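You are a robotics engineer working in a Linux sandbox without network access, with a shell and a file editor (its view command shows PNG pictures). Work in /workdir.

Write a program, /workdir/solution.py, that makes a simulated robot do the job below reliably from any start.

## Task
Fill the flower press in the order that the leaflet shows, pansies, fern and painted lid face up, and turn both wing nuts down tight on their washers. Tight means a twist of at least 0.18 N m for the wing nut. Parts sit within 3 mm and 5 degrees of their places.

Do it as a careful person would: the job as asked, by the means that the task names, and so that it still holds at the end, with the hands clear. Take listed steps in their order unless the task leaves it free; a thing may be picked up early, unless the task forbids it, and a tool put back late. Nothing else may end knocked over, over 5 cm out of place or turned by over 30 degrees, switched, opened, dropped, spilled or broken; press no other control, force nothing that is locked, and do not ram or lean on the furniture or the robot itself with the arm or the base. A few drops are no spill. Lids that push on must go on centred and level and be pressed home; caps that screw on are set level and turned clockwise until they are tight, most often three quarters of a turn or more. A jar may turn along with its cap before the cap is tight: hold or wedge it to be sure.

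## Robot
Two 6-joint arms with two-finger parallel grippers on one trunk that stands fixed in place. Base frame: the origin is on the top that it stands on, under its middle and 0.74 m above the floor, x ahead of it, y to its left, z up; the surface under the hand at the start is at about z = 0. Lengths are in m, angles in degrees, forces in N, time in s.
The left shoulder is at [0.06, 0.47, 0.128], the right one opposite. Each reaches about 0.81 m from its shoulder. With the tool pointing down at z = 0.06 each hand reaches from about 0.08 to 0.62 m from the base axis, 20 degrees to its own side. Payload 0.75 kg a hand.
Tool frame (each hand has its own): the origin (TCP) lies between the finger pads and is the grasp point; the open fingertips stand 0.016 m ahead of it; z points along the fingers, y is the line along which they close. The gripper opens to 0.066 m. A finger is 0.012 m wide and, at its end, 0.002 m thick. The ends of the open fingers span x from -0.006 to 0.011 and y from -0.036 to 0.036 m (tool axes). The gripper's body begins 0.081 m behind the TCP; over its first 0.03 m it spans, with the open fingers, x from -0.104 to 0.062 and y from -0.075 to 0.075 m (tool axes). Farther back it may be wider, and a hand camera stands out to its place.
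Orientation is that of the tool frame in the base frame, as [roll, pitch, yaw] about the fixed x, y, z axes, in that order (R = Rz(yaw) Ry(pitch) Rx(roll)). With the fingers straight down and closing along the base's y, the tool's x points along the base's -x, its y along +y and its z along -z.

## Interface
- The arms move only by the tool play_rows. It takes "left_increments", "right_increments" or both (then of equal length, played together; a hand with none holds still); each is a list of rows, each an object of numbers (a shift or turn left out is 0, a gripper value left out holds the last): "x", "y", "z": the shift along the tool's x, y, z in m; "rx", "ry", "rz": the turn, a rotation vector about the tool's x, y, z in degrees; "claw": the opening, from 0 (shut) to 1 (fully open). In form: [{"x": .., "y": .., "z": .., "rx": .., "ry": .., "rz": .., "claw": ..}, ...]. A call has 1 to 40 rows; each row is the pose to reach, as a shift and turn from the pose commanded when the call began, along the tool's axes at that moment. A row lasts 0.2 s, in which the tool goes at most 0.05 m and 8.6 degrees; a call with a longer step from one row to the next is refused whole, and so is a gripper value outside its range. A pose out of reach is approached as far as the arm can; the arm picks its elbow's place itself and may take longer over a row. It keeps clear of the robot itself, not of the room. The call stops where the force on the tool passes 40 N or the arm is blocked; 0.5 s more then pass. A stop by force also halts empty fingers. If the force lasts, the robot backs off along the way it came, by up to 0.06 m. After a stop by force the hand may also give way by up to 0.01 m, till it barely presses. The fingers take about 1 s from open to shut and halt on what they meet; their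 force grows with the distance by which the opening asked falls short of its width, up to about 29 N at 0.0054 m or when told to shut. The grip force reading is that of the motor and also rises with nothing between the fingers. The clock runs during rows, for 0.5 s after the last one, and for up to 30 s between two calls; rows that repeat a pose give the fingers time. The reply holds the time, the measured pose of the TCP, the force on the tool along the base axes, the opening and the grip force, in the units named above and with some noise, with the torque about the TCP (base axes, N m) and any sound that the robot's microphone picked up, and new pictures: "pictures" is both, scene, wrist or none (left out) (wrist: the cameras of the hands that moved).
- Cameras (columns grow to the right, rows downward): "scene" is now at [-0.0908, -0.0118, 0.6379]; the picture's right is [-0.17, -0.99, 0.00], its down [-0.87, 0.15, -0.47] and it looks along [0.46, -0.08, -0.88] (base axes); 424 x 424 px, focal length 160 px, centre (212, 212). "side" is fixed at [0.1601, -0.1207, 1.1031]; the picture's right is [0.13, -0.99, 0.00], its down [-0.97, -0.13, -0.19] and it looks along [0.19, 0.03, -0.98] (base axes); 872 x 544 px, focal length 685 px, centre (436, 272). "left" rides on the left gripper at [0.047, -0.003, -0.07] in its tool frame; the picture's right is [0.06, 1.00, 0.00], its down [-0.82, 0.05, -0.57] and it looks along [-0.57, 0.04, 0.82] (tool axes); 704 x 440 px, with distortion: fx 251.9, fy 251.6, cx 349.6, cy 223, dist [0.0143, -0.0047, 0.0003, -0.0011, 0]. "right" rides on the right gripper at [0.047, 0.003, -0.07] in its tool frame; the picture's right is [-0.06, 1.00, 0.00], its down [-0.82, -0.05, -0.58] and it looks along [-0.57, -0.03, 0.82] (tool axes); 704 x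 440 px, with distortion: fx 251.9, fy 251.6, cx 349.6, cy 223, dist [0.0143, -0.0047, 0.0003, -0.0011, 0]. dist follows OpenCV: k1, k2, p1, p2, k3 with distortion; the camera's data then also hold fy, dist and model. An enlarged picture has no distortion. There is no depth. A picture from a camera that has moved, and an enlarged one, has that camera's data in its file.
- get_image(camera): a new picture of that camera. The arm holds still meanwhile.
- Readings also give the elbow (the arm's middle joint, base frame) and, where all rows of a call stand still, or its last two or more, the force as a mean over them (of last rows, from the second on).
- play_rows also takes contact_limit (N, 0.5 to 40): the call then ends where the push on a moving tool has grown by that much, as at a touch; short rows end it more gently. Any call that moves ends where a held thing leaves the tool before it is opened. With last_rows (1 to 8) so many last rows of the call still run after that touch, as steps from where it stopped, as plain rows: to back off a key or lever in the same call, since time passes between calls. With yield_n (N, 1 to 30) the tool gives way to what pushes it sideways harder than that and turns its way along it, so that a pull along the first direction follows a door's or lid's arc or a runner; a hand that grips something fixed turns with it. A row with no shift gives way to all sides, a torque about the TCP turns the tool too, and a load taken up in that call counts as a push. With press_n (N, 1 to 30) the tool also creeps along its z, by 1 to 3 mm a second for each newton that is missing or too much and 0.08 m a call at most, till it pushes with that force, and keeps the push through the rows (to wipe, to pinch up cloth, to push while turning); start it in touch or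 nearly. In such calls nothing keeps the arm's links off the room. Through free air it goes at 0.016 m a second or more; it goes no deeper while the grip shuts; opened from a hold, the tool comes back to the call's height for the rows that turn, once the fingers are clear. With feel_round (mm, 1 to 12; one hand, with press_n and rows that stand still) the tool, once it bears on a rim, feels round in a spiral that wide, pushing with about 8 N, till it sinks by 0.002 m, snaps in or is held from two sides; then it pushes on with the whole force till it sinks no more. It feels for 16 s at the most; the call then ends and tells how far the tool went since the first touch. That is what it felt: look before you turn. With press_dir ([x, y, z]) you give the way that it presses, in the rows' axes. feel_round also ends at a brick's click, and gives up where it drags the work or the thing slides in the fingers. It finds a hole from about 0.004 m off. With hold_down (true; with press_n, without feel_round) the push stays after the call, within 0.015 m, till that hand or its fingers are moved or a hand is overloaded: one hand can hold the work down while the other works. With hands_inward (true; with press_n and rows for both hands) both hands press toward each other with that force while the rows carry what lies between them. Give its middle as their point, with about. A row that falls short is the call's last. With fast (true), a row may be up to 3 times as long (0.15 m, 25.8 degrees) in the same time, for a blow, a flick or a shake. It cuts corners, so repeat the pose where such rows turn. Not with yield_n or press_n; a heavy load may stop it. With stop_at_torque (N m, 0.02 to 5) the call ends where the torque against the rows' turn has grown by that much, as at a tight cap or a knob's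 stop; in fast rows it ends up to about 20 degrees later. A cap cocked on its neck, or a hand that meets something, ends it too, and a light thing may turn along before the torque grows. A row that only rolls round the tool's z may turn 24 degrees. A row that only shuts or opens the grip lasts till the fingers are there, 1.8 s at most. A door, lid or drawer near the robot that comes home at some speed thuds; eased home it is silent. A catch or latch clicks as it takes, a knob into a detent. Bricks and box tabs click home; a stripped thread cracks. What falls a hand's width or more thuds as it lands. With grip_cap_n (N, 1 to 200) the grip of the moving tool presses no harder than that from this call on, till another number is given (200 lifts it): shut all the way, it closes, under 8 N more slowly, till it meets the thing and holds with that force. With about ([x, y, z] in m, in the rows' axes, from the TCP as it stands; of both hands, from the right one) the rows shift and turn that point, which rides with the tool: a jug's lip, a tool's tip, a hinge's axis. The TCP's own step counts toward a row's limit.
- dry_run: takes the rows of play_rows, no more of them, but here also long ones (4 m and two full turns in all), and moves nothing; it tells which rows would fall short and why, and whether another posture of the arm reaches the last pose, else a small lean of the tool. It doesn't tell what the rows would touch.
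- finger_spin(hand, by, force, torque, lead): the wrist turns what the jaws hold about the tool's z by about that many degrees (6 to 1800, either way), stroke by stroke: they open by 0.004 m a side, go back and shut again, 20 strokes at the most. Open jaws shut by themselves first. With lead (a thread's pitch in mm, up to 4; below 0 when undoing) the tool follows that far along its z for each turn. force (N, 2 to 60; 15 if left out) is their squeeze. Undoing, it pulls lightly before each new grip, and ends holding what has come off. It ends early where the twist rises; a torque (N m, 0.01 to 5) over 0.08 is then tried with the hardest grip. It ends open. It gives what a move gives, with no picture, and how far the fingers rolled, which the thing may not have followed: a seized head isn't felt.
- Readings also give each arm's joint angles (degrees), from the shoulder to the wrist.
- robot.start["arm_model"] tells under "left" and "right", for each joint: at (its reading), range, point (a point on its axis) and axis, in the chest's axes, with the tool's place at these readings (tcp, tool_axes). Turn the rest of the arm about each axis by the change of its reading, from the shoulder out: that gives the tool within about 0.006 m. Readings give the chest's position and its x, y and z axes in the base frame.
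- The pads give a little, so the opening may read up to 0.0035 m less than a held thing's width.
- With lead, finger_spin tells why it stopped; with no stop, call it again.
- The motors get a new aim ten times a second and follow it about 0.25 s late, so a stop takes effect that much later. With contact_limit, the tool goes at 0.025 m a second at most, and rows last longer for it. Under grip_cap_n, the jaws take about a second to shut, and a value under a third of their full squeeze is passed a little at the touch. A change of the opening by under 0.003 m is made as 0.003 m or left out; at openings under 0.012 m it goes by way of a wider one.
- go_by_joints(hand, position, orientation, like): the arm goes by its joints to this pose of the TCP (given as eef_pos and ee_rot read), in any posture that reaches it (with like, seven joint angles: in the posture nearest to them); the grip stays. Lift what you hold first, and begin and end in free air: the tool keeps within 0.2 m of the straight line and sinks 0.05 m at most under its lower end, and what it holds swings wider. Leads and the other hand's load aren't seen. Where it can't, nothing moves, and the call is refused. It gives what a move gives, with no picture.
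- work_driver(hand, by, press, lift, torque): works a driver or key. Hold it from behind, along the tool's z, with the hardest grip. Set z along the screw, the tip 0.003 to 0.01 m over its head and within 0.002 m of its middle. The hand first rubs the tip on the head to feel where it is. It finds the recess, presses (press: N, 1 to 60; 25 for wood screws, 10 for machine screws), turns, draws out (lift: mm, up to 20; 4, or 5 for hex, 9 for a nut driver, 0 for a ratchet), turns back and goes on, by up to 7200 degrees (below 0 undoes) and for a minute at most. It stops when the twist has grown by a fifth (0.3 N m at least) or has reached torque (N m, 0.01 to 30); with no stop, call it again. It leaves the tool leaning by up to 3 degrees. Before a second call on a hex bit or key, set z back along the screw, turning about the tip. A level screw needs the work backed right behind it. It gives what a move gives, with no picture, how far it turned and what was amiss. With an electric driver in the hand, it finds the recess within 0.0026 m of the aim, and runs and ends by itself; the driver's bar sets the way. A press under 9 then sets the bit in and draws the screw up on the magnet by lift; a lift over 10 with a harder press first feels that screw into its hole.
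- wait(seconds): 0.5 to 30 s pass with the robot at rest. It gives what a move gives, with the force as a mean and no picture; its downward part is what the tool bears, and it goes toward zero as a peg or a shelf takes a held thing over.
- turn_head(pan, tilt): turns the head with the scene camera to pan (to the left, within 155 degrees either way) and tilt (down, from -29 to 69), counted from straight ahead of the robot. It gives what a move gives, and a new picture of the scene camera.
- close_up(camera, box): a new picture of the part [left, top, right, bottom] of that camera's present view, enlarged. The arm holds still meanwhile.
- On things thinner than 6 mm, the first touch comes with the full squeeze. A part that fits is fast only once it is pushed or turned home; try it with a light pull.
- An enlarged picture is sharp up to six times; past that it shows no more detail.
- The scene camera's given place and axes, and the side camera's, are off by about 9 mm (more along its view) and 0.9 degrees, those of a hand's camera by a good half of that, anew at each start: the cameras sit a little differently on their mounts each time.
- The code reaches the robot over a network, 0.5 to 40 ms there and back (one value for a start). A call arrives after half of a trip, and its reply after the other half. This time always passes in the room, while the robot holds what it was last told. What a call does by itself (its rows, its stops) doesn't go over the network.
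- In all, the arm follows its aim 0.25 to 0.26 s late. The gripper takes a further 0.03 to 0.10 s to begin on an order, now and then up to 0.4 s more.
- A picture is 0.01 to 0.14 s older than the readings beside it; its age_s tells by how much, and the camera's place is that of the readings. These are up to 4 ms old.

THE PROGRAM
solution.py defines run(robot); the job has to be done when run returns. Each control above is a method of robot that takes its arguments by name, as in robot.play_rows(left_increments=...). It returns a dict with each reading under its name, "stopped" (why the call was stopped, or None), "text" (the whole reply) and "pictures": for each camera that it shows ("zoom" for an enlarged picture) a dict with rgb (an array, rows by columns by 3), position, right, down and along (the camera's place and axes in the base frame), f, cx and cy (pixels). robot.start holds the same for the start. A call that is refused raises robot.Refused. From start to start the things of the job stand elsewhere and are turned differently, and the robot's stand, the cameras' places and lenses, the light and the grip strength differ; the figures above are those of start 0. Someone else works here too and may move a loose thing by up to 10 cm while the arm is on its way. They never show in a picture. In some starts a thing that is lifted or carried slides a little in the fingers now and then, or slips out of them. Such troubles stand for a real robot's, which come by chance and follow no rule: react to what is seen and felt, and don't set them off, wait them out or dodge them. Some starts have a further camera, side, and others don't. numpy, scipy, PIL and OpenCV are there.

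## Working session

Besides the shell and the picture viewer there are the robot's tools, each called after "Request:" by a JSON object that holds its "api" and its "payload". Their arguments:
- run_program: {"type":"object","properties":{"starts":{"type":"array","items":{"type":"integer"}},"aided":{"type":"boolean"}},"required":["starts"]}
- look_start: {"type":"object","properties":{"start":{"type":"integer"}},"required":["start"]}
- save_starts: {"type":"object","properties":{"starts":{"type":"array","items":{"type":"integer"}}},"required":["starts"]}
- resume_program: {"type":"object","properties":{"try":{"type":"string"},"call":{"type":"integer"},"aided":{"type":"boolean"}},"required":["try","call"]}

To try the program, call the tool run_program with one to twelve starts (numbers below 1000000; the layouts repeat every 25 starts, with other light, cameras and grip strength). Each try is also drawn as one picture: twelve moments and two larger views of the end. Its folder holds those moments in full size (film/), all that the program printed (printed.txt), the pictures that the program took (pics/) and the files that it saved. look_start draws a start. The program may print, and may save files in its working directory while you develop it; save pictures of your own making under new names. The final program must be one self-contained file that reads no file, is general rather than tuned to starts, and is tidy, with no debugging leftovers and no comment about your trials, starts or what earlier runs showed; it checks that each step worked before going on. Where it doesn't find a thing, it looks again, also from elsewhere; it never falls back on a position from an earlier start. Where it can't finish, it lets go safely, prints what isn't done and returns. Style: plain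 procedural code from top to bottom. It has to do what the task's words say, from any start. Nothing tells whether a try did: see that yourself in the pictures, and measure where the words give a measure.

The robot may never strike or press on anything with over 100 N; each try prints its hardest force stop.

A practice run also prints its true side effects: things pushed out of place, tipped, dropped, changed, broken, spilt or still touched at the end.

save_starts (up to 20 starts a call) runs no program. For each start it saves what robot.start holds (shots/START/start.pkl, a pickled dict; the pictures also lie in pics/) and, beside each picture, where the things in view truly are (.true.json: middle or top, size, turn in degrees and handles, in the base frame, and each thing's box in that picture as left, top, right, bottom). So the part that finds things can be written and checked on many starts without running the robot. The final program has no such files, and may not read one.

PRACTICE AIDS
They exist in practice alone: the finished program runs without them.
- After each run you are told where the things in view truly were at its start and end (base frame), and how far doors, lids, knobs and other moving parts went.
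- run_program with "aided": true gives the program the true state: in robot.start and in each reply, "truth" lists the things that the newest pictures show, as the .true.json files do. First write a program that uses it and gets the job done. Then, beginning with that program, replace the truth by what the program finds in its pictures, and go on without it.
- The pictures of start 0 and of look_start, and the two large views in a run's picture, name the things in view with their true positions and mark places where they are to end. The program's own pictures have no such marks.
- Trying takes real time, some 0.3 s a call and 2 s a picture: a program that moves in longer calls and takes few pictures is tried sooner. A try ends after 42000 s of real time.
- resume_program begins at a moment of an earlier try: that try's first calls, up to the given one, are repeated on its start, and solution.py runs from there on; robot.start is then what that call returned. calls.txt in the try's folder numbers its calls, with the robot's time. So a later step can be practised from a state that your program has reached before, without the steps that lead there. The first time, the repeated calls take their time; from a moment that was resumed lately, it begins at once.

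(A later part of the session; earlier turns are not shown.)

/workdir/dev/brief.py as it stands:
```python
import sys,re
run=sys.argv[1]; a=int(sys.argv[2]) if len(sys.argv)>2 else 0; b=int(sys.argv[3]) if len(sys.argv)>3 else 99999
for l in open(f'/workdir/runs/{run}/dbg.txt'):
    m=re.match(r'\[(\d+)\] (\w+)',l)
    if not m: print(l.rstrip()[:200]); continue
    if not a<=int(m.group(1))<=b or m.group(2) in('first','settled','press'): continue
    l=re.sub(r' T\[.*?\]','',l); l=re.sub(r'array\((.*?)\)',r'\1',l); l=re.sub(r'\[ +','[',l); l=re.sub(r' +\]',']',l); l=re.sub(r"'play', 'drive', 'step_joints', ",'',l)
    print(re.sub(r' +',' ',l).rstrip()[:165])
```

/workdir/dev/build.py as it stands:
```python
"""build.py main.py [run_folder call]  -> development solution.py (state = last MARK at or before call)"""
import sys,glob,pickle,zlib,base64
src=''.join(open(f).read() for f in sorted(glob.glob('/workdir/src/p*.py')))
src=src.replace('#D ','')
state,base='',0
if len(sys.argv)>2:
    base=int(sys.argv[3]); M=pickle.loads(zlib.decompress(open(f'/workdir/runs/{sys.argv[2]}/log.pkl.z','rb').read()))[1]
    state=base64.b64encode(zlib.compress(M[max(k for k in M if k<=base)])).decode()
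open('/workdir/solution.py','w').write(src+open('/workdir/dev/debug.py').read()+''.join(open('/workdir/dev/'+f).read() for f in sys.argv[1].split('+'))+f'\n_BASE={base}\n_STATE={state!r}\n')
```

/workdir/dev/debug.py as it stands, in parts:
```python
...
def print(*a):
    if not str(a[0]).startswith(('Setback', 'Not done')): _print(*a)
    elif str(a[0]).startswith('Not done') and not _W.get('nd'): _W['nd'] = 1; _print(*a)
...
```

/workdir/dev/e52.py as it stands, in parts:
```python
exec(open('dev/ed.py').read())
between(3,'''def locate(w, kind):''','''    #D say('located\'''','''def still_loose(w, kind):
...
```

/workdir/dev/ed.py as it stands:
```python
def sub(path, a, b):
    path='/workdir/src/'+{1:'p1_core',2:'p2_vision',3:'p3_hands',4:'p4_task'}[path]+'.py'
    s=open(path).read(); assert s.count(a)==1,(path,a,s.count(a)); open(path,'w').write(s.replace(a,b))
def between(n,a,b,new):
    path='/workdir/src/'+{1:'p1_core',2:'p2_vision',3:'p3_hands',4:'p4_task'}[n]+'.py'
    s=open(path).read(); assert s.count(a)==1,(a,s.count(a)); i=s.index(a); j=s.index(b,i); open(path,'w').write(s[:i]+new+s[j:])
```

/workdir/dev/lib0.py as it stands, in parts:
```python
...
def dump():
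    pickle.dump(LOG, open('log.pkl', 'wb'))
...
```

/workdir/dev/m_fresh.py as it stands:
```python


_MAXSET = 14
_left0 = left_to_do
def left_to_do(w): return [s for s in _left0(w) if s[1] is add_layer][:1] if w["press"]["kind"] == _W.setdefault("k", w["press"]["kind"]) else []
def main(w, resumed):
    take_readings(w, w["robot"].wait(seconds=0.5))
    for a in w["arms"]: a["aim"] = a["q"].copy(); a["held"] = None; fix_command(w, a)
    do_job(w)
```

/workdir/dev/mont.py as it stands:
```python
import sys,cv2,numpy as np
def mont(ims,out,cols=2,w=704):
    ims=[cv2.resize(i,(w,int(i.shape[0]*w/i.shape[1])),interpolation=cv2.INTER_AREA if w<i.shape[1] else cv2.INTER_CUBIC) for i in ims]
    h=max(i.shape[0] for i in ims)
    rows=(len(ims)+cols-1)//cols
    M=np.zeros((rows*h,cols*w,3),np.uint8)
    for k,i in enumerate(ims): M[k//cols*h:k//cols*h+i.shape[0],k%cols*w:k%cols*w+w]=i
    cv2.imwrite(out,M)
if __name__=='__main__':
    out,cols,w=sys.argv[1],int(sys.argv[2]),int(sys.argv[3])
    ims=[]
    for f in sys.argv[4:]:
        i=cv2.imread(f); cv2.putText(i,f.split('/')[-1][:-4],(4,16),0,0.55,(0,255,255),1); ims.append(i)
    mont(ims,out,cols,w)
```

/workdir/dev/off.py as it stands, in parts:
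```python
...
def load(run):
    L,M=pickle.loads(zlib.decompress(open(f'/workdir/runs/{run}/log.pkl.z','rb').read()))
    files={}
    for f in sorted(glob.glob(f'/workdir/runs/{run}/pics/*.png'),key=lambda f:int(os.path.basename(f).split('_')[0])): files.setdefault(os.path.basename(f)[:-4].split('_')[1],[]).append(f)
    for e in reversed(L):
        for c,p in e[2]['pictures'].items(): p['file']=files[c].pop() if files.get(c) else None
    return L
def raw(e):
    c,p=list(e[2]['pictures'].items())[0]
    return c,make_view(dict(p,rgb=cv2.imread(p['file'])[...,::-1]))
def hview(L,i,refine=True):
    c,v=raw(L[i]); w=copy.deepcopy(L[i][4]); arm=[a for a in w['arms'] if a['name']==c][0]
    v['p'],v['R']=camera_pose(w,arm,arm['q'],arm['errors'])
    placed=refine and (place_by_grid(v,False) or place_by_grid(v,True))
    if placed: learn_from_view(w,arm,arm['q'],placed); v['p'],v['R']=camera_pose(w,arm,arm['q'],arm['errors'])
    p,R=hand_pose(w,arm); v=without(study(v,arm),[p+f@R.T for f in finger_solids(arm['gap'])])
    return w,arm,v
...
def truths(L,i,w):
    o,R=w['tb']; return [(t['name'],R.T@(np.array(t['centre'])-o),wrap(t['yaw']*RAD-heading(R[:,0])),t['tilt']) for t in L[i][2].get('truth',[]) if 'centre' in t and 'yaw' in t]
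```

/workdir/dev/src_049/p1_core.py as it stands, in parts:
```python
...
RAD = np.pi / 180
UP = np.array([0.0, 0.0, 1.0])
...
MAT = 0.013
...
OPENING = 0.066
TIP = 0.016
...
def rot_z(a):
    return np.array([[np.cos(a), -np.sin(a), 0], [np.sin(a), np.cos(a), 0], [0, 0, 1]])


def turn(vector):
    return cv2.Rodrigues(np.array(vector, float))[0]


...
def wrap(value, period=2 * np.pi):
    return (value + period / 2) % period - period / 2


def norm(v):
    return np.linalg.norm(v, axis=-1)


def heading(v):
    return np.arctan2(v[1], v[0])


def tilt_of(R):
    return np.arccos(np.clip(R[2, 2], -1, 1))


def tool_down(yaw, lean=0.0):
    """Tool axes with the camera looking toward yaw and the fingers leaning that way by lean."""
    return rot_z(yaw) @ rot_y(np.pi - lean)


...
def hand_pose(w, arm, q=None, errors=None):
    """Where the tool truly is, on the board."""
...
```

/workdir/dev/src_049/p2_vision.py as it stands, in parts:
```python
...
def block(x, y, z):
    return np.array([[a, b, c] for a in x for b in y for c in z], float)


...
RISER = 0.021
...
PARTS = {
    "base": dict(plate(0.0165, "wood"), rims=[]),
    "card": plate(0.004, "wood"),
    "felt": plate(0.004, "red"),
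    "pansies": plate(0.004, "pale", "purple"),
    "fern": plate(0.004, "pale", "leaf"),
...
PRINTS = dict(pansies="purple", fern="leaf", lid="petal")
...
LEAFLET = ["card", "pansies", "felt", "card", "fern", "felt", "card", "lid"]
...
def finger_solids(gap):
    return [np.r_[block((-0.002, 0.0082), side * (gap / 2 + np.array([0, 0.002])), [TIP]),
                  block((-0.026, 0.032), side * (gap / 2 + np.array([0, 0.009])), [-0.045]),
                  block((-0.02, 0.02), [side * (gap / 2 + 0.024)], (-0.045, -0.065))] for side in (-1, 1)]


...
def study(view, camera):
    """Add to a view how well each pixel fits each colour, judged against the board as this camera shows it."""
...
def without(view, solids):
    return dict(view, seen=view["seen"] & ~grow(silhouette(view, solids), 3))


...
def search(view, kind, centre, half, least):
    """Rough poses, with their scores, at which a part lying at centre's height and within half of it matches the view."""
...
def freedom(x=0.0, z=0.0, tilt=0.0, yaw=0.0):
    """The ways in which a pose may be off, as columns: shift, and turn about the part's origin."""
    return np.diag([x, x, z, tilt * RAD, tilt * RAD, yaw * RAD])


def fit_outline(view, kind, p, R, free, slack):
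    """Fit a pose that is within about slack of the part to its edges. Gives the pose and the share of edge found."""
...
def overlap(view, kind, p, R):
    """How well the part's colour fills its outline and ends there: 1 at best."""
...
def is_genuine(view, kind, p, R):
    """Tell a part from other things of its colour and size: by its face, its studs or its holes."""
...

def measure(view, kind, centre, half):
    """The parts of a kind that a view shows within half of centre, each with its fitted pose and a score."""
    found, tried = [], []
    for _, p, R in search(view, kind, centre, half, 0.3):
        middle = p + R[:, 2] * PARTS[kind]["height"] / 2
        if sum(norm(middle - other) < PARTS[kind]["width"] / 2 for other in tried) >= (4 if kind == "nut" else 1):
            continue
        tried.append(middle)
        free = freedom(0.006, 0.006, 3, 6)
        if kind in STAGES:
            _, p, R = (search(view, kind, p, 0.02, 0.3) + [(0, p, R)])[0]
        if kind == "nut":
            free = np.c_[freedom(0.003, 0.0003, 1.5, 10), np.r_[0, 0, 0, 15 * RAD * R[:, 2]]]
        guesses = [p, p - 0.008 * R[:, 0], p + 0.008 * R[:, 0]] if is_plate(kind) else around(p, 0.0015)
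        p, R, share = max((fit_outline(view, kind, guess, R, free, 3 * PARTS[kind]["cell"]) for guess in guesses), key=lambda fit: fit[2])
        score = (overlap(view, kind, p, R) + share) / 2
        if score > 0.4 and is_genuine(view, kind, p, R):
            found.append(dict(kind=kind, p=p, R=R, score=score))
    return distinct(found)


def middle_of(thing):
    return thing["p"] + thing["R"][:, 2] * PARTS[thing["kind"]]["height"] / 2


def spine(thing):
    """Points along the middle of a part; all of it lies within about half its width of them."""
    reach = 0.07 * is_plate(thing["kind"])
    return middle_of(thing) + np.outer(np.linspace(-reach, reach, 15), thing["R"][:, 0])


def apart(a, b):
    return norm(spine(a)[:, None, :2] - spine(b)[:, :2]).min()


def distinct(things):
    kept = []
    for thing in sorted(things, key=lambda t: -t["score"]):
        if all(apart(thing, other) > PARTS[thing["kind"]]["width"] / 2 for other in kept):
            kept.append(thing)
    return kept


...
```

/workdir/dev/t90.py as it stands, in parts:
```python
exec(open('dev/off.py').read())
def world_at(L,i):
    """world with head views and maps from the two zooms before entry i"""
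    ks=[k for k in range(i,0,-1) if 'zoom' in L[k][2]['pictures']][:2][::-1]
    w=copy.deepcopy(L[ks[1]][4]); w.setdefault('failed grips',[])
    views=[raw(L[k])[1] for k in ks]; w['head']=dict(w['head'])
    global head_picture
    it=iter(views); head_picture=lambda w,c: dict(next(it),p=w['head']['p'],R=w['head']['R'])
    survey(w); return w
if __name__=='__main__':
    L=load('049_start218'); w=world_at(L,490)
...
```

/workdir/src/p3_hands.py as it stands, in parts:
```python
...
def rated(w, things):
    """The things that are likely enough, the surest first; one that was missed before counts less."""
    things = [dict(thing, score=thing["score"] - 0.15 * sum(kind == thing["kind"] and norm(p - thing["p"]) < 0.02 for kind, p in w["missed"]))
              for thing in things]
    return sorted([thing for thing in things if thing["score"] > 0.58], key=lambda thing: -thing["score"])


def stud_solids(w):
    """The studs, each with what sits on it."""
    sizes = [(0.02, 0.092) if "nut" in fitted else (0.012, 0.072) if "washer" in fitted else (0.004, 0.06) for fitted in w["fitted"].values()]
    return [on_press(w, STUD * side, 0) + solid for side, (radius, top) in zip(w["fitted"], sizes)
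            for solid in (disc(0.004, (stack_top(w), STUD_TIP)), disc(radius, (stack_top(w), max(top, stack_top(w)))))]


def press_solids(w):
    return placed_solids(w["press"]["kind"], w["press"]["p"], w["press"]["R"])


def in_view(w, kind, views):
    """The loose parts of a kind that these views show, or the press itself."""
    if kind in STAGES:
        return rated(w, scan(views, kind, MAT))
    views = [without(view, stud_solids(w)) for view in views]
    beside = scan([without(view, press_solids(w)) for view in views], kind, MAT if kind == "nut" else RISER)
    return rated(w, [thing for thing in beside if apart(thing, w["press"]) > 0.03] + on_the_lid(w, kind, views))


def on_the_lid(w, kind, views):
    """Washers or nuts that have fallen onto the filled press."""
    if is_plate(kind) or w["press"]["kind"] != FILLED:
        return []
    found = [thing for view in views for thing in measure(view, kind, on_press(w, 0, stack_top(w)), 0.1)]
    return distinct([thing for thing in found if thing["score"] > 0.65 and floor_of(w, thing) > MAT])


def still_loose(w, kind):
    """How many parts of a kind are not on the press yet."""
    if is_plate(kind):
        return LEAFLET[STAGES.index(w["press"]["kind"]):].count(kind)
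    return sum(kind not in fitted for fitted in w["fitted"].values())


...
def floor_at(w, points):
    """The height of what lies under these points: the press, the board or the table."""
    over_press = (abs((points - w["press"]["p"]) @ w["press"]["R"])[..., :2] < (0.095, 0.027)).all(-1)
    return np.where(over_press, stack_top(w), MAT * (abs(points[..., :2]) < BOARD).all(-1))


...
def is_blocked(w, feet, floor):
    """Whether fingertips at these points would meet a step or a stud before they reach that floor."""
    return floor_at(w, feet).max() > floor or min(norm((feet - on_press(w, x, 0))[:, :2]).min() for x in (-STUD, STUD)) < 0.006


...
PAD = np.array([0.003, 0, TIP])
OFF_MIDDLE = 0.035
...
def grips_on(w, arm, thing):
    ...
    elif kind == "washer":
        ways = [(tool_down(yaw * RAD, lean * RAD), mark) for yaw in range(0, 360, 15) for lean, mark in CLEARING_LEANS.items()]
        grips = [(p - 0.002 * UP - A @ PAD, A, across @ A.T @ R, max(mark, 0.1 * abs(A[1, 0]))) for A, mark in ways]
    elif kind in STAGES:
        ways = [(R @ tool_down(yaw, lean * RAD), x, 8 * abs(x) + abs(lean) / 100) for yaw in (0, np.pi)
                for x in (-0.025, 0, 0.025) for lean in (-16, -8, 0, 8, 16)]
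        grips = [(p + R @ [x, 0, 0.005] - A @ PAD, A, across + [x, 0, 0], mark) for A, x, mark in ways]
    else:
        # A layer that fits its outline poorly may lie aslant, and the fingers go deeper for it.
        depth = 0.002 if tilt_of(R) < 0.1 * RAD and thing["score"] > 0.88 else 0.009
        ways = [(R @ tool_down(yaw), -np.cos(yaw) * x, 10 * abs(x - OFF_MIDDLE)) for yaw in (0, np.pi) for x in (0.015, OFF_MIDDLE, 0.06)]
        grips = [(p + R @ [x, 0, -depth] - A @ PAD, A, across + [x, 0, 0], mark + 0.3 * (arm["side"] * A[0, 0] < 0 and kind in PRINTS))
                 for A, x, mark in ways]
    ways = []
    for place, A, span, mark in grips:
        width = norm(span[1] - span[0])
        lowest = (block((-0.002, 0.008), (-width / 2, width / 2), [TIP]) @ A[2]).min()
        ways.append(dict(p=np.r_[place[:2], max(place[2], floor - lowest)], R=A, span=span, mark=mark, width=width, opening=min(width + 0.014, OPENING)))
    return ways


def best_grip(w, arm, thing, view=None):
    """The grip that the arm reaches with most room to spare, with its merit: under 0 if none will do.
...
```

```bash
cd /workdir; cat > dev/t92.py <<'EOF'
# collect views of tilted layers with their truth
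exec(open('dev/off.py').read())
names={'corr':'card','felt':'felt','fern':'fern','pans':'pansies','pain':'lid'}
cases=[]
for run in sys.argv[1:]:
    L=load(run); seen={}
    for k,e in enumerate(L):
        if not e[2]['pictures'] or not e[4] or 'tb' not in e[4] or 'p' not in e[4]['press'] or not e[2].get('truth'): continue
        w=e[4]; cam=list(e[2]['pictures'])[0]
        if any(a['held'] for a in w['arms']) or cam=='scene': continue
        for n,c,y,t in truths(L,k,w):
            if n[:4] in names and t>=4 and c[2]<0.075 and abs(c[0]-w['press']['p'][0])>0.015:
                key=(n,tuple(np.round(c*100)),cam=='zoom',tuple(e[3][:3]))
                if cam=='zoom' and (c[1]>0)!=('zoom' not in L[k-1][2]['pictures']): continue
                if cam!='zoom' and not ('look_closer' in e[3] or 'locate' in e[3]): continue
                if seen.get(key,0)>=(1 if cam=='zoom' else 2): continue
                v=raw(e)[1]
                if cam=='zoom': v.update(w['head']); mat=None
                else:
                    _,a,vv=hview(L,k); v['p'],v['R']=vv['p'],vv['R']
                    if norm((v['p']-c)[:2])>0.13: continue
                seen[key]=seen.get(key,0)+1
                cases.append(dict(run=run,k=k,cam=cam,kind=names[n[:4]],c=c,yaw=y,tilt=t,view=v,w={kk:w[kk] for kk in ('press','fitted','missed','arms','board')}))
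print(len(cases)); pickle.dump(cases,open('dev/tilted.pkl','wb'))
EOF
python3 dev/t92.py 049_start218 051_start22{0,1,2,3,4,5,6,7,8,9}; ls -la dev/tilted.pkl
cat > dev/t93.py <<'EOF'
exec(open('dev/off.py').read())
cases=pickle.load(open('dev/tilted.pkl','rb'))
def prep(c):
    w=c['w']; cam=[a for a in w['arms'] if a['name']==c['cam']]
    v=study(dict(c['view']),cam[0] if cam else {})
    if cam:
        p,R=hand_pose(w,cam[0]); v=without(v,[p+f@R.T for f in finger_solids(cam[0]['gap'])])
    return w,without(v,stud_solids(w))
def report(c,found):
    t=min(found,key=lambda t:norm(middle_of(t)-c['c']),default=None)
    if t is None or norm(middle_of(t)-c['c'])>0.05: return 'none'.ljust(36)
    d=(middle_of(t)-c['c'])*1000; ax=rot_z(c['yaw'])
    return '%.2f t%2.0f al%4.0f ac%4.0f z%4.0f y%3.0f'%(t['score'],tilt_of(t['R'])/RAD,d@ax[:,0],d@ax[:,1],d[2],wrap(heading(t['R'][:,0])-c['yaw'],np.pi)/RAD)
if __name__=='__main__':
    for c in cases:
        if c['tilt']<9: continue
        w,v=prep(c); t0=time.time()
        f=measure(without(v,press_solids(w)),c['kind'],np.r_[c['c'][:2],RISER],0.06)
        print(c['run'][-3:],c['k'],c['cam'][0],c['kind'][:4],'T%2d'%c['tilt'],report(c,f),'%.1fs'%(time.time()-t0))
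EOF
python3 dev/t93.py | head -70
```

```text
101
-rw-r--r-- 1 agent agent 78622384 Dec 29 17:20 dev/tilted.pkl
218 458 z felt T22 none                                 0.3s
220 232 z pans T12 0.85 t12 al   1 ac   2 z  -2 y  0 0.3s
220 249 r pans T12 0.86 t 2 al   0 ac  -0 z  -2 y -0 0.3s
220 254 r pans T12 0.84 t 6 al   0 ac  -0 z  -2 y -0 0.4s
220 325 z felt T14 none                                 0.3s
220 462 l felt T14 0.87 t 2 al   1 ac  -0 z  -4 y  0 0.3s
220 467 l felt T14 0.77 t 1 al   1 ac  -2 z  -2 y  0 0.3s
222 410 z card T 9 none                                 0.4s
222 410 z card T 9 0.74 t 6 al  -1 ac   5 z  -7 y  0 0.3s
222 427 r card T 9 0.87 t 2 al  -1 ac  -0 z  -2 y -1 0.3s
222 457 z card T27 none                                 0.4s
222 493 z card T15 none                                 0.3s
222 601 l card T15 0.85 t 2 al  -1 ac  -1 z  -5 y  0 0.2s
222 607 l card T21 0.61 t 0 al  33 ac  -3 z  -6 y -0 0.3s
222 621 z card T13 0.67 t 1 al   1 ac  -4 z   0 y -0 0.3s
222 638 l card T13 0.88 t 3 al   0 ac  -1 z  -4 y -0 0.2s
222 643 l card T13 0.79 t 2 al   0 ac  -2 z  -2 y -0 0.3s
222 656 z card T14 none                                 0.3s
222 693 r card T14 0.93 t 1 al   2 ac  -1 z  -4 y  0 0.2s
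222 699 r card T14 0.89 t 0 al   2 ac  -2 z  -2 y  0 0.2s
222 716 z card T15 none                                 0.3s
222 799 r card T15 0.54 t 1 al  -1 ac   5 z  -2 y -0 0.3s
222 848 l card T15 0.90 t 1 al   4 ac  -1 z  -6 y -0 0.3s
223 202 z pans T12 0.68 t 1 al   2 ac  -1 z  -5 y  2 0.4s
223 218 l pans T12 0.76 t 3 al   0 ac  -1 z  -5 y  0 0.2s
223 223 l pans T12 0.83 t 4 al -39 ac  -2 z  -5 y  0 0.3s
223 366 z fern T15 0.70 t 4 al  -2 ac   7 z -14 y  1 0.3s
223 516 z card T18 none                                 0.3s
223 552 r card T18 0.82 t 1 al  -0 ac  -0 z  -7 y  0 0.3s
223 557 r card T18 0.77 t 1 al  -0 ac  -1 z  -5 y  0 0.4s
224 170 z card T19 0.86 t 1 al   2 ac   1 z   2 y  0 0.3s
224 299 z card T14 0.82 t 2 al   2 ac   2 z   1 y  2 0.3s
224 538 r card T14 0.77 t 2 al   4 ac   1 z   1 y  1 0.3s
224 544 r card T14 none                                 0.3s
225 205 z felt T18 0.83 t 1 al  -1 ac  -2 z   2 y -1 0.3s
225 337 l felt T18 0.82 t 0 al  -0 ac  -1 z  -1 y -0 0.3s
225 342 l felt T18 0.78 t 0 al   0 ac  -1 z  -1 y -0 0.3s
225 531 z felt T19 0.93 t10 al  -1 ac   1 z   4 y -0 0.3s
225 536 r felt T19 0.78 t 0 al  -1 ac  -2 z  -7 y -0 0.3s
225 542 r felt T19 0.78 t 1 al   1 ac  -3 z  -4 y -0 0.4s
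227 276 z card T10 0.73 t 1 al  -1 ac   2 z  -2 y -1 0.3s
227 355 z fern T14 0.68 t 1 al   1 ac   3 z -11 y  4 0.3s
227 372 l fern T14 0.73 t 4 al   1 ac  -0 z  -8 y  0 0.3s
227 377 l fern T14 0.60 t 0 al  -5 ac  -0 z  -9 y  2 0.4s
229 338 z card T31 none                                 0.3s
229 388 z card T28 none                                 0.3s
229 528 l card T17 0.69 t 0 al -12 ac  -2 z -13 y -0 0.3s
229 534 l card T17 0.66 t 1 al -16 ac  -2 z -12 y -0 0.2s
229 669 z card T26 none                                 0.3s
229 674 l card T26 none                                 0.2s
229 680 l card T26 none                                 0.2s
229 719 z card T25 none                                 0.3s
229 724 l card T25 none                                 0.3s
229 729 l card T25 none                                 0.2s
229 754 z card T27 none                                 0.3s
229 759 l card T27 none                                 0.2s
229 765 l card T27 none                                 0.2s
```

```bash
cd /workdir; cat > dev/t94.py <<'EOF'
exec(open('dev/t93.py').read().split("if __name__")[0])
def fit_score(view,kind,p,R,share): return (overlap(view,kind,p,R)+share)/2
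def aslant(view,kind,p,R,pen):
    fits=[]
    for roll in (-30,-15,15,30):
        A=rot_z(heading(R[:,0]))@turn([roll*RAD,0,0]); z=MAT+0.003+0.027*abs(A[2,1])
        q=view['p']+(p-view['p'])*(z-view['p'][2])/(p[2]-view['p'][2])
        for g in (q,q+0.008*A[:,1],q-0.008*A[:,1]):
            f=fit_outline(view,kind,g,A,freedom(0.008,0.006,7,6),0.008)
            fits.append((f[0],f[1],fit_score(view,kind,*f)-pen))
    return fits
def measure2(view, kind, centre, half, pen=0.02):
    found, tried = [], []
    for _, p, R in search(view, kind, centre, half, 0.3):
        middle = p + R[:, 2] * PARTS[kind]["height"] / 2
        if sum(norm(middle - other) < PARTS[kind]["width"] / 2 for other in tried) >= 1: continue
        tried.append(middle); p0,R0=p,R
        free = freedom(0.006, 0.006, 3, 6)
        guesses = [p, p - 0.008 * R[:, 0], p + 0.008 * R[:, 0]]
        p, R, share = max((fit_outline(view, kind, guess, R, free, 3 * PARTS[kind]["cell"]) for guess in guesses), key=lambda fit: fit[2])
        score = fit_score(view,kind,p,R,share)
        if score<0.93: p,R,score=max([(p,R,score)]+aslant(view,kind,p0,R0,pen),key=lambda f:f[2])
        if score > 0.4 and is_genuine(view, kind, p, R): found.append(dict(kind=kind, p=p, R=R, score=score))
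    return distinct(found)
if __name__=='__main__':
  for c in cases:
    if c['tilt']<9 or c['run'][-3:]=='229' and c['k']>540: continue
    w,v=prep(c); t0=time.time()
    f=measure2(without(v,press_solids(w)),c['kind'],np.r_[c['c'][:2],RISER],0.06)
    g=measure2(v,c['kind'],np.r_[c['c'][:2],RISER],0.06)
    print(c['run'][-3:],c['k'],c['cam'][0],c['kind'][:4],'T%2d'%c['tilt'],report(c,f),'|',report(c,g),'%.1fs'%(time.time()-t0))
EOF
python3 dev/t94.py
```

```text
218 458 z felt T22 0.92 t23 al  -2 ac   3 z   3 y  1 | 0.88 t23 al  -2 ac   2 z   2 y  1 1.3s
220 232 z pans T12 0.86 t14 al   5 ac  -6 z  10 y  1 | 0.86 t14 al   5 ac  -6 z  10 y  1 1.4s
220 249 r pans T12 0.92 t12 al   0 ac   0 z  -1 y -0 | 0.92 t12 al   0 ac   0 z  -1 y -0 1.5s
220 254 r pans T12 0.89 t12 al   0 ac   1 z  -1 y -0 | 0.89 t12 al   0 ac   1 z  -1 y -0 2.8s
220 325 z felt T14 0.92 t16 al   2 ac  -1 z   2 y  1 | 0.92 t16 al   3 ac  -3 z   5 y  0 1.2s
220 462 l felt T14 0.94 t14 al   1 ac   0 z  -1 y  0 | 0.94 t14 al   1 ac   0 z  -1 y  0 1.6s
220 467 l felt T14 0.93 t14 al   1 ac  -0 z  -1 y  0 | 0.93 t14 al   1 ac  -0 z  -1 y  0 2.8s
222 410 z card T 9 0.45 t11 al -20 ac   2 z  -1 y -0 | 0.46 t11 al -21 ac   7 z  -9 y  2 2.4s
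222 410 z card T 9 0.76 t12 al   1 ac   2 z  -0 y  0 | 0.76 t12 al   1 ac   2 z  -0 y  0 1.9s
222 427 r card T 9 0.87 t 9 al  -1 ac   0 z  -1 y -1 | 0.86 t 9 al  -1 ac   0 z  -1 y -1 2.5s
222 457 z card T27 0.80 t28 al   1 ac  -0 z   2 y -0 | 0.80 t28 al   1 ac  -0 z   2 y -0 2.6s
222 493 z card T15 0.90 t17 al   1 ac  -1 z   2 y  0 | 0.89 t17 al   1 ac  -2 z   5 y  0 1.6s
222 601 l card T15 0.93 t16 al  -1 ac   0 z  -1 y  0 | 0.93 t16 al  -1 ac   0 z  -1 y  0 1.5s
222 607 l card T21 0.97 t22 al  -0 ac  -1 z  -1 y -0 | 0.97 t22 al  -0 ac  -1 z  -1 y -0 2.3s
222 621 z card T13 0.87 t15 al   1 ac  -1 z   3 y  0 | 0.85 t16 al   1 ac  -2 z   4 y -0 1.7s
222 638 l card T13 0.94 t13 al  -0 ac  -1 z  -1 y -0 | 0.94 t15 al  -0 ac  -1 z  -0 y -0 1.7s
222 643 l card T13 0.94 t13 al  -0 ac  -1 z  -1 y -0 | 0.94 t13 al  -0 ac  -1 z  -1 y -0 2.3s
222 656 z card T14 0.86 t16 al   1 ac  -2 z   5 y  0 | 0.84 t16 al   1 ac  -2 z   5 y  0 1.9s
222 693 r card T14 0.96 t14 al   0 ac  -0 z  -1 y  0 | 0.96 t14 al   0 ac  -0 z  -1 y  0 1.7s
222 699 r card T14 0.96 t14 al  -0 ac  -0 z  -0 y  0 | 0.96 t14 al  -0 ac  -0 z  -0 y  0 1.5s
222 716 z card T15 0.89 t17 al   2 ac  -2 z   4 y  0 | 0.86 t18 al   2 ac  -2 z   4 y  0 2.3s
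222 799 r card T15 0.94 t16 al  -0 ac  -0 z  -0 y  0 | 0.93 t16 al  -1 ac  -0 z  -0 y -0 2.0s
222 848 l card T15 0.97 t16 al  -0 ac  -0 z  -0 y -0 | 0.97 t16 al  -0 ac  -0 z  -0 y -0 2.0s
223 202 z pans T12 0.88 t14 al   1 ac  -3 z   5 y -0 | 0.88 t14 al   1 ac  -3 z   5 y  0 2.2s
223 218 l pans T12 0.89 t12 al  -0 ac  -0 z  -0 y  0 | 0.90 t13 al  -0 ac  -0 z  -0 y  0 1.6s
223 223 l pans T12 0.89 t13 al  -0 ac  -0 z   0 y  0 | 0.90 t13 al  -0 ac  -0 z   0 y  0 2.2s
223 366 z fern T15 0.95 t16 al   0 ac   2 z  -3 y  1 | 0.94 t16 al  -0 ac   2 z  -3 y  1 1.7s
223 516 z card T18 0.92 t19 al   2 ac  -1 z   3 y  0 | 0.92 t19 al   2 ac  -1 z   3 y  0 1.8s
223 552 r card T18 0.96 t18 al  -0 ac   1 z  -1 y  0 | 0.96 t18 al  -0 ac   1 z  -1 y  0 2.1s
223 557 r card T18 0.97 t18 al  -0 ac   0 z  -0 y  0 | 0.97 t18 al  -0 ac   0 z  -0 y  0 2.4s
224 170 z card T19 0.95 t27 al   1 ac  -4 z   5 y -0 | 0.75 t 5 al   1 ac  -1 z   3 y -1 2.2s
224 299 z card T14 0.95 t13 al   2 ac  -1 z   2 y  1 | 0.84 t12 al   2 ac  -1 z   2 y  1 1.9s
224 538 r card T14 0.96 t14 al  -0 ac   1 z  -1 y -0 | 0.84 t14 al  -0 ac   1 z  -1 y -0 1.6s
224 544 r card T14 none                                 | none                                 2.0s
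225 205 z felt T18 0.97 t15 al  -1 ac   1 z   2 y -0 | none                                 1.7s
225 337 l felt T18 0.92 t18 al  -0 ac  -1 z  -2 y -0 | 0.89 t13 al   0 ac  -0 z   0 y -0 2.0s
225 342 l felt T18 0.96 t18 al   0 ac  -1 z  -0 y -0 | 0.90 t18 al   0 ac  -1 z  -0 y -0 1.7s
225 531 z felt T19 0.96 t16 al  -1 ac   1 z   3 y -1 | 0.96 t16 al  -1 ac   1 z   3 y -1 1.5s
225 536 r felt T19 0.96 t19 al  -0 ac  -1 z  -1 y -0 | 0.96 t19 al  -0 ac  -1 z  -1 y -0 1.3s
225 542 r felt T19 0.97 t20 al   0 ac  -1 z   0 y -0 | 0.97 t20 al   0 ac  -1 z   0 y -0 2.3s
227 276 z card T10 0.86 t13 al  -2 ac   1 z   3 y  0 | 0.87 t10 al  -1 ac  -2 z  -4 y -1 1.8s
227 355 z fern T14 0.95 t15 al   2 ac   2 z  -2 y  1 | 0.95 t16 al   2 ac   2 z  -2 y  1 1.6s
227 372 l fern T14 0.96 t14 al   0 ac  -0 z  -0 y -0 | 0.96 t14 al   0 ac  -0 z  -0 y  0 1.9s
227 377 l fern T14 0.65 t14 al   0 ac   3 z -10 y  2 | 0.96 t14 al   0 ac  -1 z  -0 y -0 2.4s
229 338 z card T31 0.94 t31 al  -2 ac   1 z   1 y  0 | 0.94 t32 al  -2 ac   1 z   2 y -0 1.4s
229 388 z card T28 0.95 t28 al  -2 ac   1 z   2 y -0 | 0.59 t28 al  -2 ac   1 z   3 y -0 1.6s
229 528 l card T17 none                                 | none                                 1.8s
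229 534 l card T17 0.74 t13 al -16 ac  -6 z -12 y  1 | none                                 1.9s
```

```bash
cd /workdir; cat > dev/e53.py <<'EOF'
exec(open('dev/ed.py').read())
sub(2,'''def measure(view, kind, centre, half):''','''def fit_aslant(view, kind, p, R):
    """Fits, with their scores, of a layer that looks to be at this pose but has one long edge propped up."""
    fits = []
    for roll in (-30, -15, 15, 30):
        A = R @ turn([roll * RAD, 0, 0])
        guess = view["p"] + (p - view["p"]) * (MAT + 0.003 + 0.027 * abs(A[2, 1]) - view["p"][2]) / (p[2] - view["p"][2])
        place, axes, share = fit_outline(view, kind, guess, A, freedom(0.008, 0.006, 7, 6), 0.01)
        fits.append((place, axes, (overlap(view, kind, place, axes) + share) / 2 - 0.02))
    return fits


def measure(view, kind, centre, half):''')
between(2,'''        p, R, share = max((fit_outline(view, kind, guess, R, free, 3 * PARTS''','''        if score > 0.4 and is_genuine''','''        place, axes, share = max((fit_outline(view, kind, guess, R, free, 3 * PARTS[kind]["cell"]) for guess in guesses), key=lambda fit: fit[2])
        fits = [(place, axes, (overlap(view, kind, place, axes) + share) / 2)]
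        if kind in LEAFLET and fits[0][2] < 0.92:
            fits += fit_aslant(view, kind, p, R)
        p, R, score = max(fits, key=lambda fit: fit[2])
''')
sub(3,'''    return rated(w, [thing for thing in beside if apart(thing, w["press"]) > 0.03] + on_the_lid(w, kind, views))
''','''    beside = [thing for thing in beside if norm((spine(w["press"]) - middle_of(thing))[:, :2]).min() > 0.03]
    return rated(w, beside + on_the_lid(w, kind, views))
''')
sub(3,'''    """Whether fingertips at these points would meet a step or a stud before they reach that floor."""
    return floor_at(w, feet).max() > floor or min(''','''    """Whether fingertips on their way down to these points would meet a stud, or a step that rises from that floor."""
    on_step = (floor_at(w, feet) > np.maximum(feet[:, 2] + 0.002, floor)).any()
    return on_step or min(''')
between(3,'''        # A layer that fits its outline poorly may lie aslant''','''    ways = []
    for place, A, span, mark in grips:''','''        # The less sure it is how high a layer lies, the deeper the fingers go.
        depth = 0.009 if thing["score"] < 0.85 else 0.002 if tilt_of(R) < 0.1 * RAD else 0.004
        low = middle_of(thing) - (PARTS[kind]["height"] / 2 + depth) * UP
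        ways = [(R @ tool_down(yaw), -np.cos(yaw) * x, 10 * abs(x - OFF_MIDDLE)) for yaw in (0, np.pi) for x in (0.015, OFF_MIDDLE, 0.06)]
        grips = [(low + x * R[:, 0] - A @ PAD, A, across + [x, 0, 0], mark + 0.3 * (arm["side"] * A[0, 0] < 0 and kind in PRINTS))
                 for A, x, mark in ways]
''')
between(3,'''        lowest = (block((-0.002, 0.008), (-width / 2''','''    return ways
''','''        opening = min(width + 0.014, OPENING)
        lowest = (block((-0.002, 0.008), (-opening / 2, opening / 2), [TIP]) @ A[2]).min()
        ways.append(dict(p=np.r_[place[:2], max(place[2], floor - lowest)], R=A, span=span, mark=mark, width=width, opening=opening))
''')
EOF
python3 dev/e53.py; cat > dev/t95.py <<'EOF'
exec(open('dev/t93.py').read().split("if __name__")[0])
exec(open('dev/t90.py').read().split("if __name__")[0].split('\n',1)[1])
Ls={}
for c in cases:
    if c['tilt']<9 or c['run'][-3:]=='229' and c['k']>400: continue
    w,v=prep(c); t0=time.time()
    f=measure(without(v,press_solids(w)),c['kind'],np.r_[c['c'][:2],RISER],0.06); t1=time.time()-t0; s=''
    if f and c['cam']=='zoom':
        if c['run'] not in Ls: Ls={c['run']:load(c['run'])}
        L=Ls[c['run']]; k=c['k']+('zoom' in L[c['k']+1][2]['pictures']); w=world_at(L,k); t0=time.time()
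        found=in_view(w,c['kind'],w['views']); t=min(f,key=lambda t:norm(t['p']-c['c']))
        s='n %d/%d %.0fs apart %.0f merits '%(len(found),still_loose(w,c['kind']),time.time()-t0,1000*apart(t,w['press']))+' '.join('%.2f'%best_grip(w,a,t)['merit'] for a in w['arms'])
    print(c['run'][-3:],c['k'],c['cam'][0],c['kind'][:4],'T%2d'%c['tilt'],report(c,f),'%.1fs'%t1,s)
EOF
python3 dev/t95.py
```

```text
218 458 z felt T22 0.92 t23 al  -2 ac   2 z   2 y  1 0.6s n 1/1 1s apart 56 merits 0.06 -0.01
220 232 z pans T12 0.86 t14 al   5 ac  -6 z  10 y  1 0.5s n 1/1 2s apart 81 merits -0.80 1.25
220 249 r pans T12 0.92 t12 al   0 ac   0 z  -1 y -0 0.5s 
220 254 r pans T12 0.89 t12 al   0 ac   1 z  -1 y -0 0.7s 
220 325 z felt T14 0.93 t16 al   2 ac  -1 z   2 y  1 0.4s n 2/2 1s apart 80 merits -0.80 0.49
220 462 l felt T14 0.94 t14 al   1 ac   0 z  -1 y  0 0.4s 
220 467 l felt T14 0.93 t14 al   1 ac  -0 z  -1 y  0 0.6s 
222 410 z card T 9 0.45 t11 al -22 ac   5 z  -5 y -1 0.7s n 1/2 2s apart 57 merits 0.30 0.10
222 410 z card T 9 0.76 t12 al  -0 ac   4 z  -4 y  0 0.5s n 1/2 2s apart 66 merits 0.06 0.44
222 427 r card T 9 0.87 t 9 al  -1 ac   0 z  -1 y -1 0.5s 
222 457 z card T27 0.80 t28 al   2 ac  -3 z   5 y -0 0.6s n 2/2 2s apart 84 merits -0.84 0.60
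222 493 z card T15 0.90 t17 al   1 ac  -1 z   2 y  0 0.5s n 1/1 2s apart 79 merits 0.04 0.54
222 601 l card T15 0.93 t16 al  -1 ac   0 z  -1 y  0 0.4s 
222 607 l card T21 0.97 t22 al  -0 ac  -1 z  -1 y -0 0.6s 
222 621 z card T13 0.86 t15 al   1 ac  -1 z   3 y  0 0.5s n 1/1 1s apart 75 merits 0.46 0.59
222 638 l card T13 0.94 t13 al  -0 ac  -1 z  -1 y -0 0.4s 
222 643 l card T13 0.94 t13 al  -0 ac  -1 z  -1 y -0 0.6s 
222 656 z card T14 0.85 t16 al   1 ac  -1 z   3 y  0 0.5s n 1/1 1s apart 79 merits -0.84 0.41
222 693 r card T14 0.93 t 1 al   2 ac  -1 z  -4 y  0 0.3s 
222 699 r card T14 0.96 t14 al  -0 ac  -0 z  -0 y  0 0.3s 
222 716 z card T15 0.88 t17 al   1 ac  -1 z   3 y  0 0.5s n 1/1 1s apart 71 merits 0.42 0.55
222 799 r card T15 0.93 t16 al  -0 ac  -0 z  -0 y  0 0.5s 
222 848 l card T15 0.97 t16 al   0 ac  -0 z  -1 y -0 0.5s 
223 202 z pans T12 0.88 t14 al   1 ac  -3 z   5 y -0 0.6s n 1/1 2s apart 54 merits 1.13 0.79
223 218 l pans T12 0.89 t13 al  -0 ac  -0 z  -0 y  0 0.5s 
223 223 l pans T12 0.89 t13 al  -0 ac  -0 z   0 y  0 0.5s 
223 366 z fern T15 0.95 t16 al   0 ac   2 z  -3 y  1 0.7s n 1/1 2s apart 50 merits 0.95 0.41
223 516 z card T18 0.92 t19 al   2 ac   0 z   1 y  0 0.5s n 1/1 2s apart 106 merits -0.82 0.73
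223 552 r card T18 0.96 t19 al  -0 ac   1 z  -1 y  0 0.4s 
223 557 r card T18 0.96 t18 al  -0 ac   0 z  -0 y  0 0.5s 
224 170 z card T19 0.95 t27 al   1 ac  -5 z   5 y -1 0.6s n 3/3 2s apart 54 merits -1.00 -1.00
224 299 z card T14 0.95 t13 al   2 ac  -1 z   2 y  1 0.7s n 2/2 2s apart 58 merits 0.07 0.07
224 538 r card T14 0.96 t14 al  -0 ac   1 z  -1 y -0 0.5s 
224 544 r card T14 none                                 0.5s 
225 205 z felt T18 0.97 t14 al  -1 ac   1 z   2 y -0 0.6s n 2/2 1s apart 53 merits -0.25 -0.25
225 337 l felt T18 0.92 t18 al  -0 ac  -1 z  -2 y -0 0.5s 
225 342 l felt T18 0.95 t18 al   0 ac  -1 z  -0 y -0 0.4s 
225 531 z felt T19 0.93 t10 al  -1 ac   1 z   4 y -0 0.4s n 1/1 1s apart 101 merits 0.97 1.03
225 536 r felt T19 0.96 t19 al  -0 ac  -1 z  -1 y -0 0.4s 
225 542 r felt T19 0.97 t20 al   0 ac  -1 z   0 y -0 0.6s 
227 276 z card T10 0.86 t12 al  -2 ac   1 z   2 y -0 0.6s n 2/2 2s apart 58 merits 0.90 0.90
227 355 z fern T14 0.95 t15 al   2 ac   2 z  -2 y  1 0.6s n 1/1 2s apart 57 merits 0.21 0.30
227 372 l fern T14 0.96 t14 al   0 ac  -0 z  -0 y  0 0.5s 
227 377 l fern T14 0.65 t14 al   0 ac   2 z  -9 y  2 0.8s 
229 338 z card T31 0.94 t31 al  -2 ac   1 z   1 y  0 0.5s n 2/2 1s apart 37 merits 0.17 0.11
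229 388 z card T28 0.95 t28 al  -2 ac   1 z   2 y -0 0.4s n 1/1 1s apart 41 merits 0.20 0.15
```

```bash
cd /workdir; sed -i 's/if kind in LEAFLET and fits\[0\]\[2\] < 0.92:/if kind in LEAFLET and fits[0][2] < 0.95:/' src/p2_vision.py; python3 dev/build.py m_fresh.py 051_start229 342; python3 -m py_compile solution.py
```

```text
(no output)
```

Request:
{"api": "resume_program", "payload": {"try": "051_start229", "call": 342, "aided": true}}

```text
start 229: the program ran to its end; ended at 684 s after 46 calls; force stops 0; side effects: none; picture: runs/053_start229/film.png
truly, at the start (base frame, m): flower press base middle [0.435, -0.114, 0.05], turned -56.0 degrees; corrugated card middle [0.373, 0.04, 0.023], turned -179.0 degrees; pansy blotter middle [0.378, -0.356, 0.023], turned -179.0 degrees; felt pad middle [0.377, -0.272, 0.023], turned -179.0 degrees; corrugated card middle [0.371, 0.208, 0.023], turned -179.0 degrees; fern blotter middle [0.372, 0.124, 0.023], turned -179.0 degrees; felt pad middle [0.37, 0.292, 0.023], turned -179.0 degrees; corrugated card middle [0.381, -0.524, 0.023], turned -179.0 degrees; painted press lid middle [0.38, -0.44, 0.027], turned -179.0 degrees; thick washer middle [0.284, -0.022, 0.023], turned 91.0 degrees; thick washer middle [0.287, -0.212, 0.023], turned 91.0 degrees; wing nut middle [0.195, -0.116, 0.02], turned 2.0 degrees; wing nut middle [0.206, 0.017, 0.02], turned 20.0 degrees; flower press project board middle [0.355, -0.116, 0.011], turned -89.0 degrees; flower press leaflet middle [0.675, -0.099, 0.133], turned -92.0 degrees; red cloth weight middle [0.663, 0.238, 0.05], turned 90.0 degrees
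truly, at the end (base frame, m): flower press base middle [0.206, -0.003, 0.05], turned -86.0 degrees; corrugated card middle [0.207, -0.004, 0.044], turned 93.0 degrees; pansy blotter middle [0.207, -0.002, 0.036], turned -87.0 degrees; felt pad middle [0.206, -0.002, 0.04], turned -86.0 degrees; corrugated card middle [0.207, -0.002, 0.032], turned 93.0 degrees; fern blotter middle [0.372, 0.124, 0.023], turned -179.0 degrees; felt pad middle [0.37, 0.292, 0.023], turned -179.0 degrees; corrugated card middle [0.381, -0.524, 0.023], turned -179.0 degrees; painted press lid middle [0.38, -0.44, 0.027], turned -179.0 degrees; thick washer middle [0.284, -0.023, 0.023], turned 91.0 degrees; thick washer middle [0.287, -0.212, 0.023], turned 91.0 degrees; wing nut middle [0.227, -0.23, 0.023], turned 157.0 degrees; wing nut middle [0.22, 0.214, 0.023], turned 85.0 degrees; dress form middle [0.65, 0.62, 0.424], turned to -0.0 degrees (shut 0.0, open 360.0)
truly, parts that move: dress form turns from 0 (shut) to 360 (open) degrees: -0 at the start, -0 to -0 on the way, -0 at the end
calls 47 cpu 10 setbacks 0
```

```bash
cd /workdir; python3 dev/brief.py 053_start229 | cut -c1-170 | head -30
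```

```text
[350] located card [('0.94', [-107.9, 98.]), ('0.72', [20.6, -410.6])]
[354] closer card 0.94 [-107.8 100.2 35.9] tilt 31 roll 31 | [-107.9 100.7 37.] y93 t31
[359] closer card 0.87 [-108.3 102.2 35.1] tilt 32 roll 31 | [-107.9 100.7 37.] y93 t31
[362] gripped l p[-103.3 159.5 45.] yaw-86.6 z[-29.6 -3.1] gap53.2 gf12.0 F[5. -7.4 -0.4] miss [0.2 -0.4 0.9] merit 0.24999999999999994
[366] hold 0.96 moved 4.5 [-58.7 -0.1 14.8] z [-1.5 -0.5] at [-97.6 133.3 104.7] tilt [-0.4 -1.3] | [-97.5 133.6 107.] y90 t2
[366] body 0.82 [-148.8 114.7 13.] 91.7 | [-147.7 115.3 50.] y-88 t0
[366] studs 0.75 [-147.6 115.4 13.] 92.6
[369] hold 0.96 moved 0.2 [-58.7 -0.1 14.8] z [-1.5 -0.7] at [-149.6 115.6 107.9] tilt [-0.1 0.3] | [-149.7 115.3 110.] y92 t0
[375] over l p[-149.8 173.6 108.8] yaw-86.9 z[-0.2 -3.] gap53.2 gf11.7 F[0.9 -2.8 -0.2] [-146.8 114.3 97.1] 92.8
[376] dipped l p[-150.6 174.7 93.6] yaw-86.8 z[-0.9 -1.2] gap53.2 gf11.7 F[-0.5 3.9 1.4] [-147.7 115.8 80.] 92.9
[378] hold 0.84 moved 0.3 [-58.7 -0.2 14.8] z [-1.5 -1.] at [-147.7 115.9 79.8] tilt [0. -0.4] | [-147.7 116.3 82.] y93 t1
[379] slid l p[-148.7 173.4 59.1] yaw-87.0 z[-0.9 -1.8] gap53.2 gf11.6 F[-0.1 -2.1 4.4] [-146. 114.3 46.1] 92.8
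[384] seated card 0.91 0.96 [1.2 -0.9 0.] [0.2 -0.] | [-146.7 114.2 44.] y92 t0
[385] MARK next: end t=679 cpu=10
```

```bash
cd /workdir; cat dev/final.py; python3 dev/final.py; awk 'length>140 {print NR": "length": "$0}' solution.py
```

```text
"""final.py -> solution.py without development lines; lists unused names"""
import glob,ast,re
src=''.join(open(f).read() for f in sorted(glob.glob('/workdir/src/p*.py')))
src=''.join(l for l in src.splitlines(True) if not l.lstrip().startswith('#D '))
src=src.rstrip('\n')+'\n'
assert '#D' not in src
open('/workdir/solution.py','w').write(src)
tree=ast.parse(src)
loads={n.id for n in ast.walk(tree) if isinstance(n,ast.Name) and isinstance(n.ctx,ast.Load)}
for n in tree.body:
    if isinstance(n,(ast.FunctionDef,ast.ClassDef)) and n.name not in loads and n.name!='run': print('unused def',n.name)
    if isinstance(n,ast.Assign):
        for t in ast.walk(n):
            if isinstance(t,ast.Name) and isinstance(t.ctx,ast.Store) and t.id not in loads: print('unused const',t.id)
    if isinstance(n,(ast.Import,ast.ImportFrom)):
        for a in n.names:
            if (a.asname or a.name) not in loads: print('unused import',a.name)
for f in ast.walk(tree):
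    if isinstance(f,ast.FunctionDef):
        used={n.id for n in ast.walk(f) if isinstance(n,ast.Name) and isinstance(n.ctx,ast.Load)}
        for a in f.args.args:
            if a.arg not in used: print('unused arg',f.name,a.arg)
        for n in ast.walk(f):
            if isinstance(n,ast.Name) and isinstance(n.ctx,ast.Store) and n.id not in used and n.id!='_': print('unused local',f.name,n.id)
keys=set(re.findall(r'\["([a-z ]+)"\]',src))
print(len(src.splitlines()),'lines; longest',max(map(len,src.splitlines())),'; over 140:',sum(len(l)>140 for l in src.splitlines()))
print('blank runs',len(re.findall(r'\n\n\n\n',src)))
1865 lines; longest 154 ; over 140: 14
blank runs 0
639: 144:     "studs": dict(solids=[np.r_[disc(0.0029, np.linspace(0.054, STUD_TOP - 0.0015, 3), x), disc(0.0019, [STUD_TOP], x)] for x in (-STUD, STUD)],
648: 143:     PARTS[stage] = dict(plate(PARTS[below]["height"] + PARTS[layer]["height"], *{*PARTS[below]["colours"], *PARTS[layer]["colours"]}), rims=[])
683: 141:         brass=ramp(blue, -0.35, -0.55) * ramp(green + 0.1 * blue, -0.02, 0.02) * ramp(green, 0.36, 0.28), red=warm * ramp(green, -0.1, -0.2),
684: 142:         teal=cool * ramp(green, 0.12, 0.24), purple=cool * ramp(green, -0.08, -0.18), leaf=ramp(blue, -0.28, -0.42) * ramp(green, 0.16, 0.26),
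915: 145:         place, axes, share = max((fit_outline(view, kind, guess, R, free, 3 * PARTS[kind]["cell"]) for guess in guesses), key=lambda fit: fit[2])
992: 142:     things = [dict(thing, score=thing["score"] - 0.15 * sum(kind == thing["kind"] and norm(p - thing["p"]) < 0.02 for kind, p in w["missed"]))
999: 142:     sizes = [(0.02, 0.092) if "nut" in fitted else (0.012, 0.072) if "washer" in fitted else (0.004, 0.06) for fitted in w["fitted"].values()]
1079: 147:     fingers = [[[-half, min(side * gap / 2, side * (gap / 2 + thick)), z - 0.03], [half + 0.004, max(side * gap / 2, side * (gap / 2 + thick)), z]]
1173: 144:     """A nut that rests on both wings is taken by their tips. One that rests on its hub would roll out of that grip: it is taken by one wing."""
1196: 142:         ways = [(R @ tool_down(yaw * RAD, lean * RAD), yaw % 180, mark) for yaw in range(0, 360, 90) for lean, mark in CLEARING_LEANS.items()]
1238: 154:             failures = sum(name == arm["name"] and norm(p - place) < 0.015 and abs(R[:, 1] @ closing) > 0.9 for name, place, closing in w["failed grips"])
1353: 153:             fits += [(*fit_outline(view, kind, before[0] + lever - swing @ lever + R @ [x, 0, z], swing @ before[1], swinging, 0.0035), abs(angle) / 250)
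1581: 153:         fits = [fit_outline(view, "studs", press["p"] + shift * across, press["R"], freedom(x=0.002), 0.0015) for shift in np.linspace(-0.003, 0.003, 5)]
1836: 143:             "press": dict(kind="base"), "fitted": {1: [], -1: []}, "in doubt": None, "press in doubt": False, "missed": [], "failed grips": [],
```

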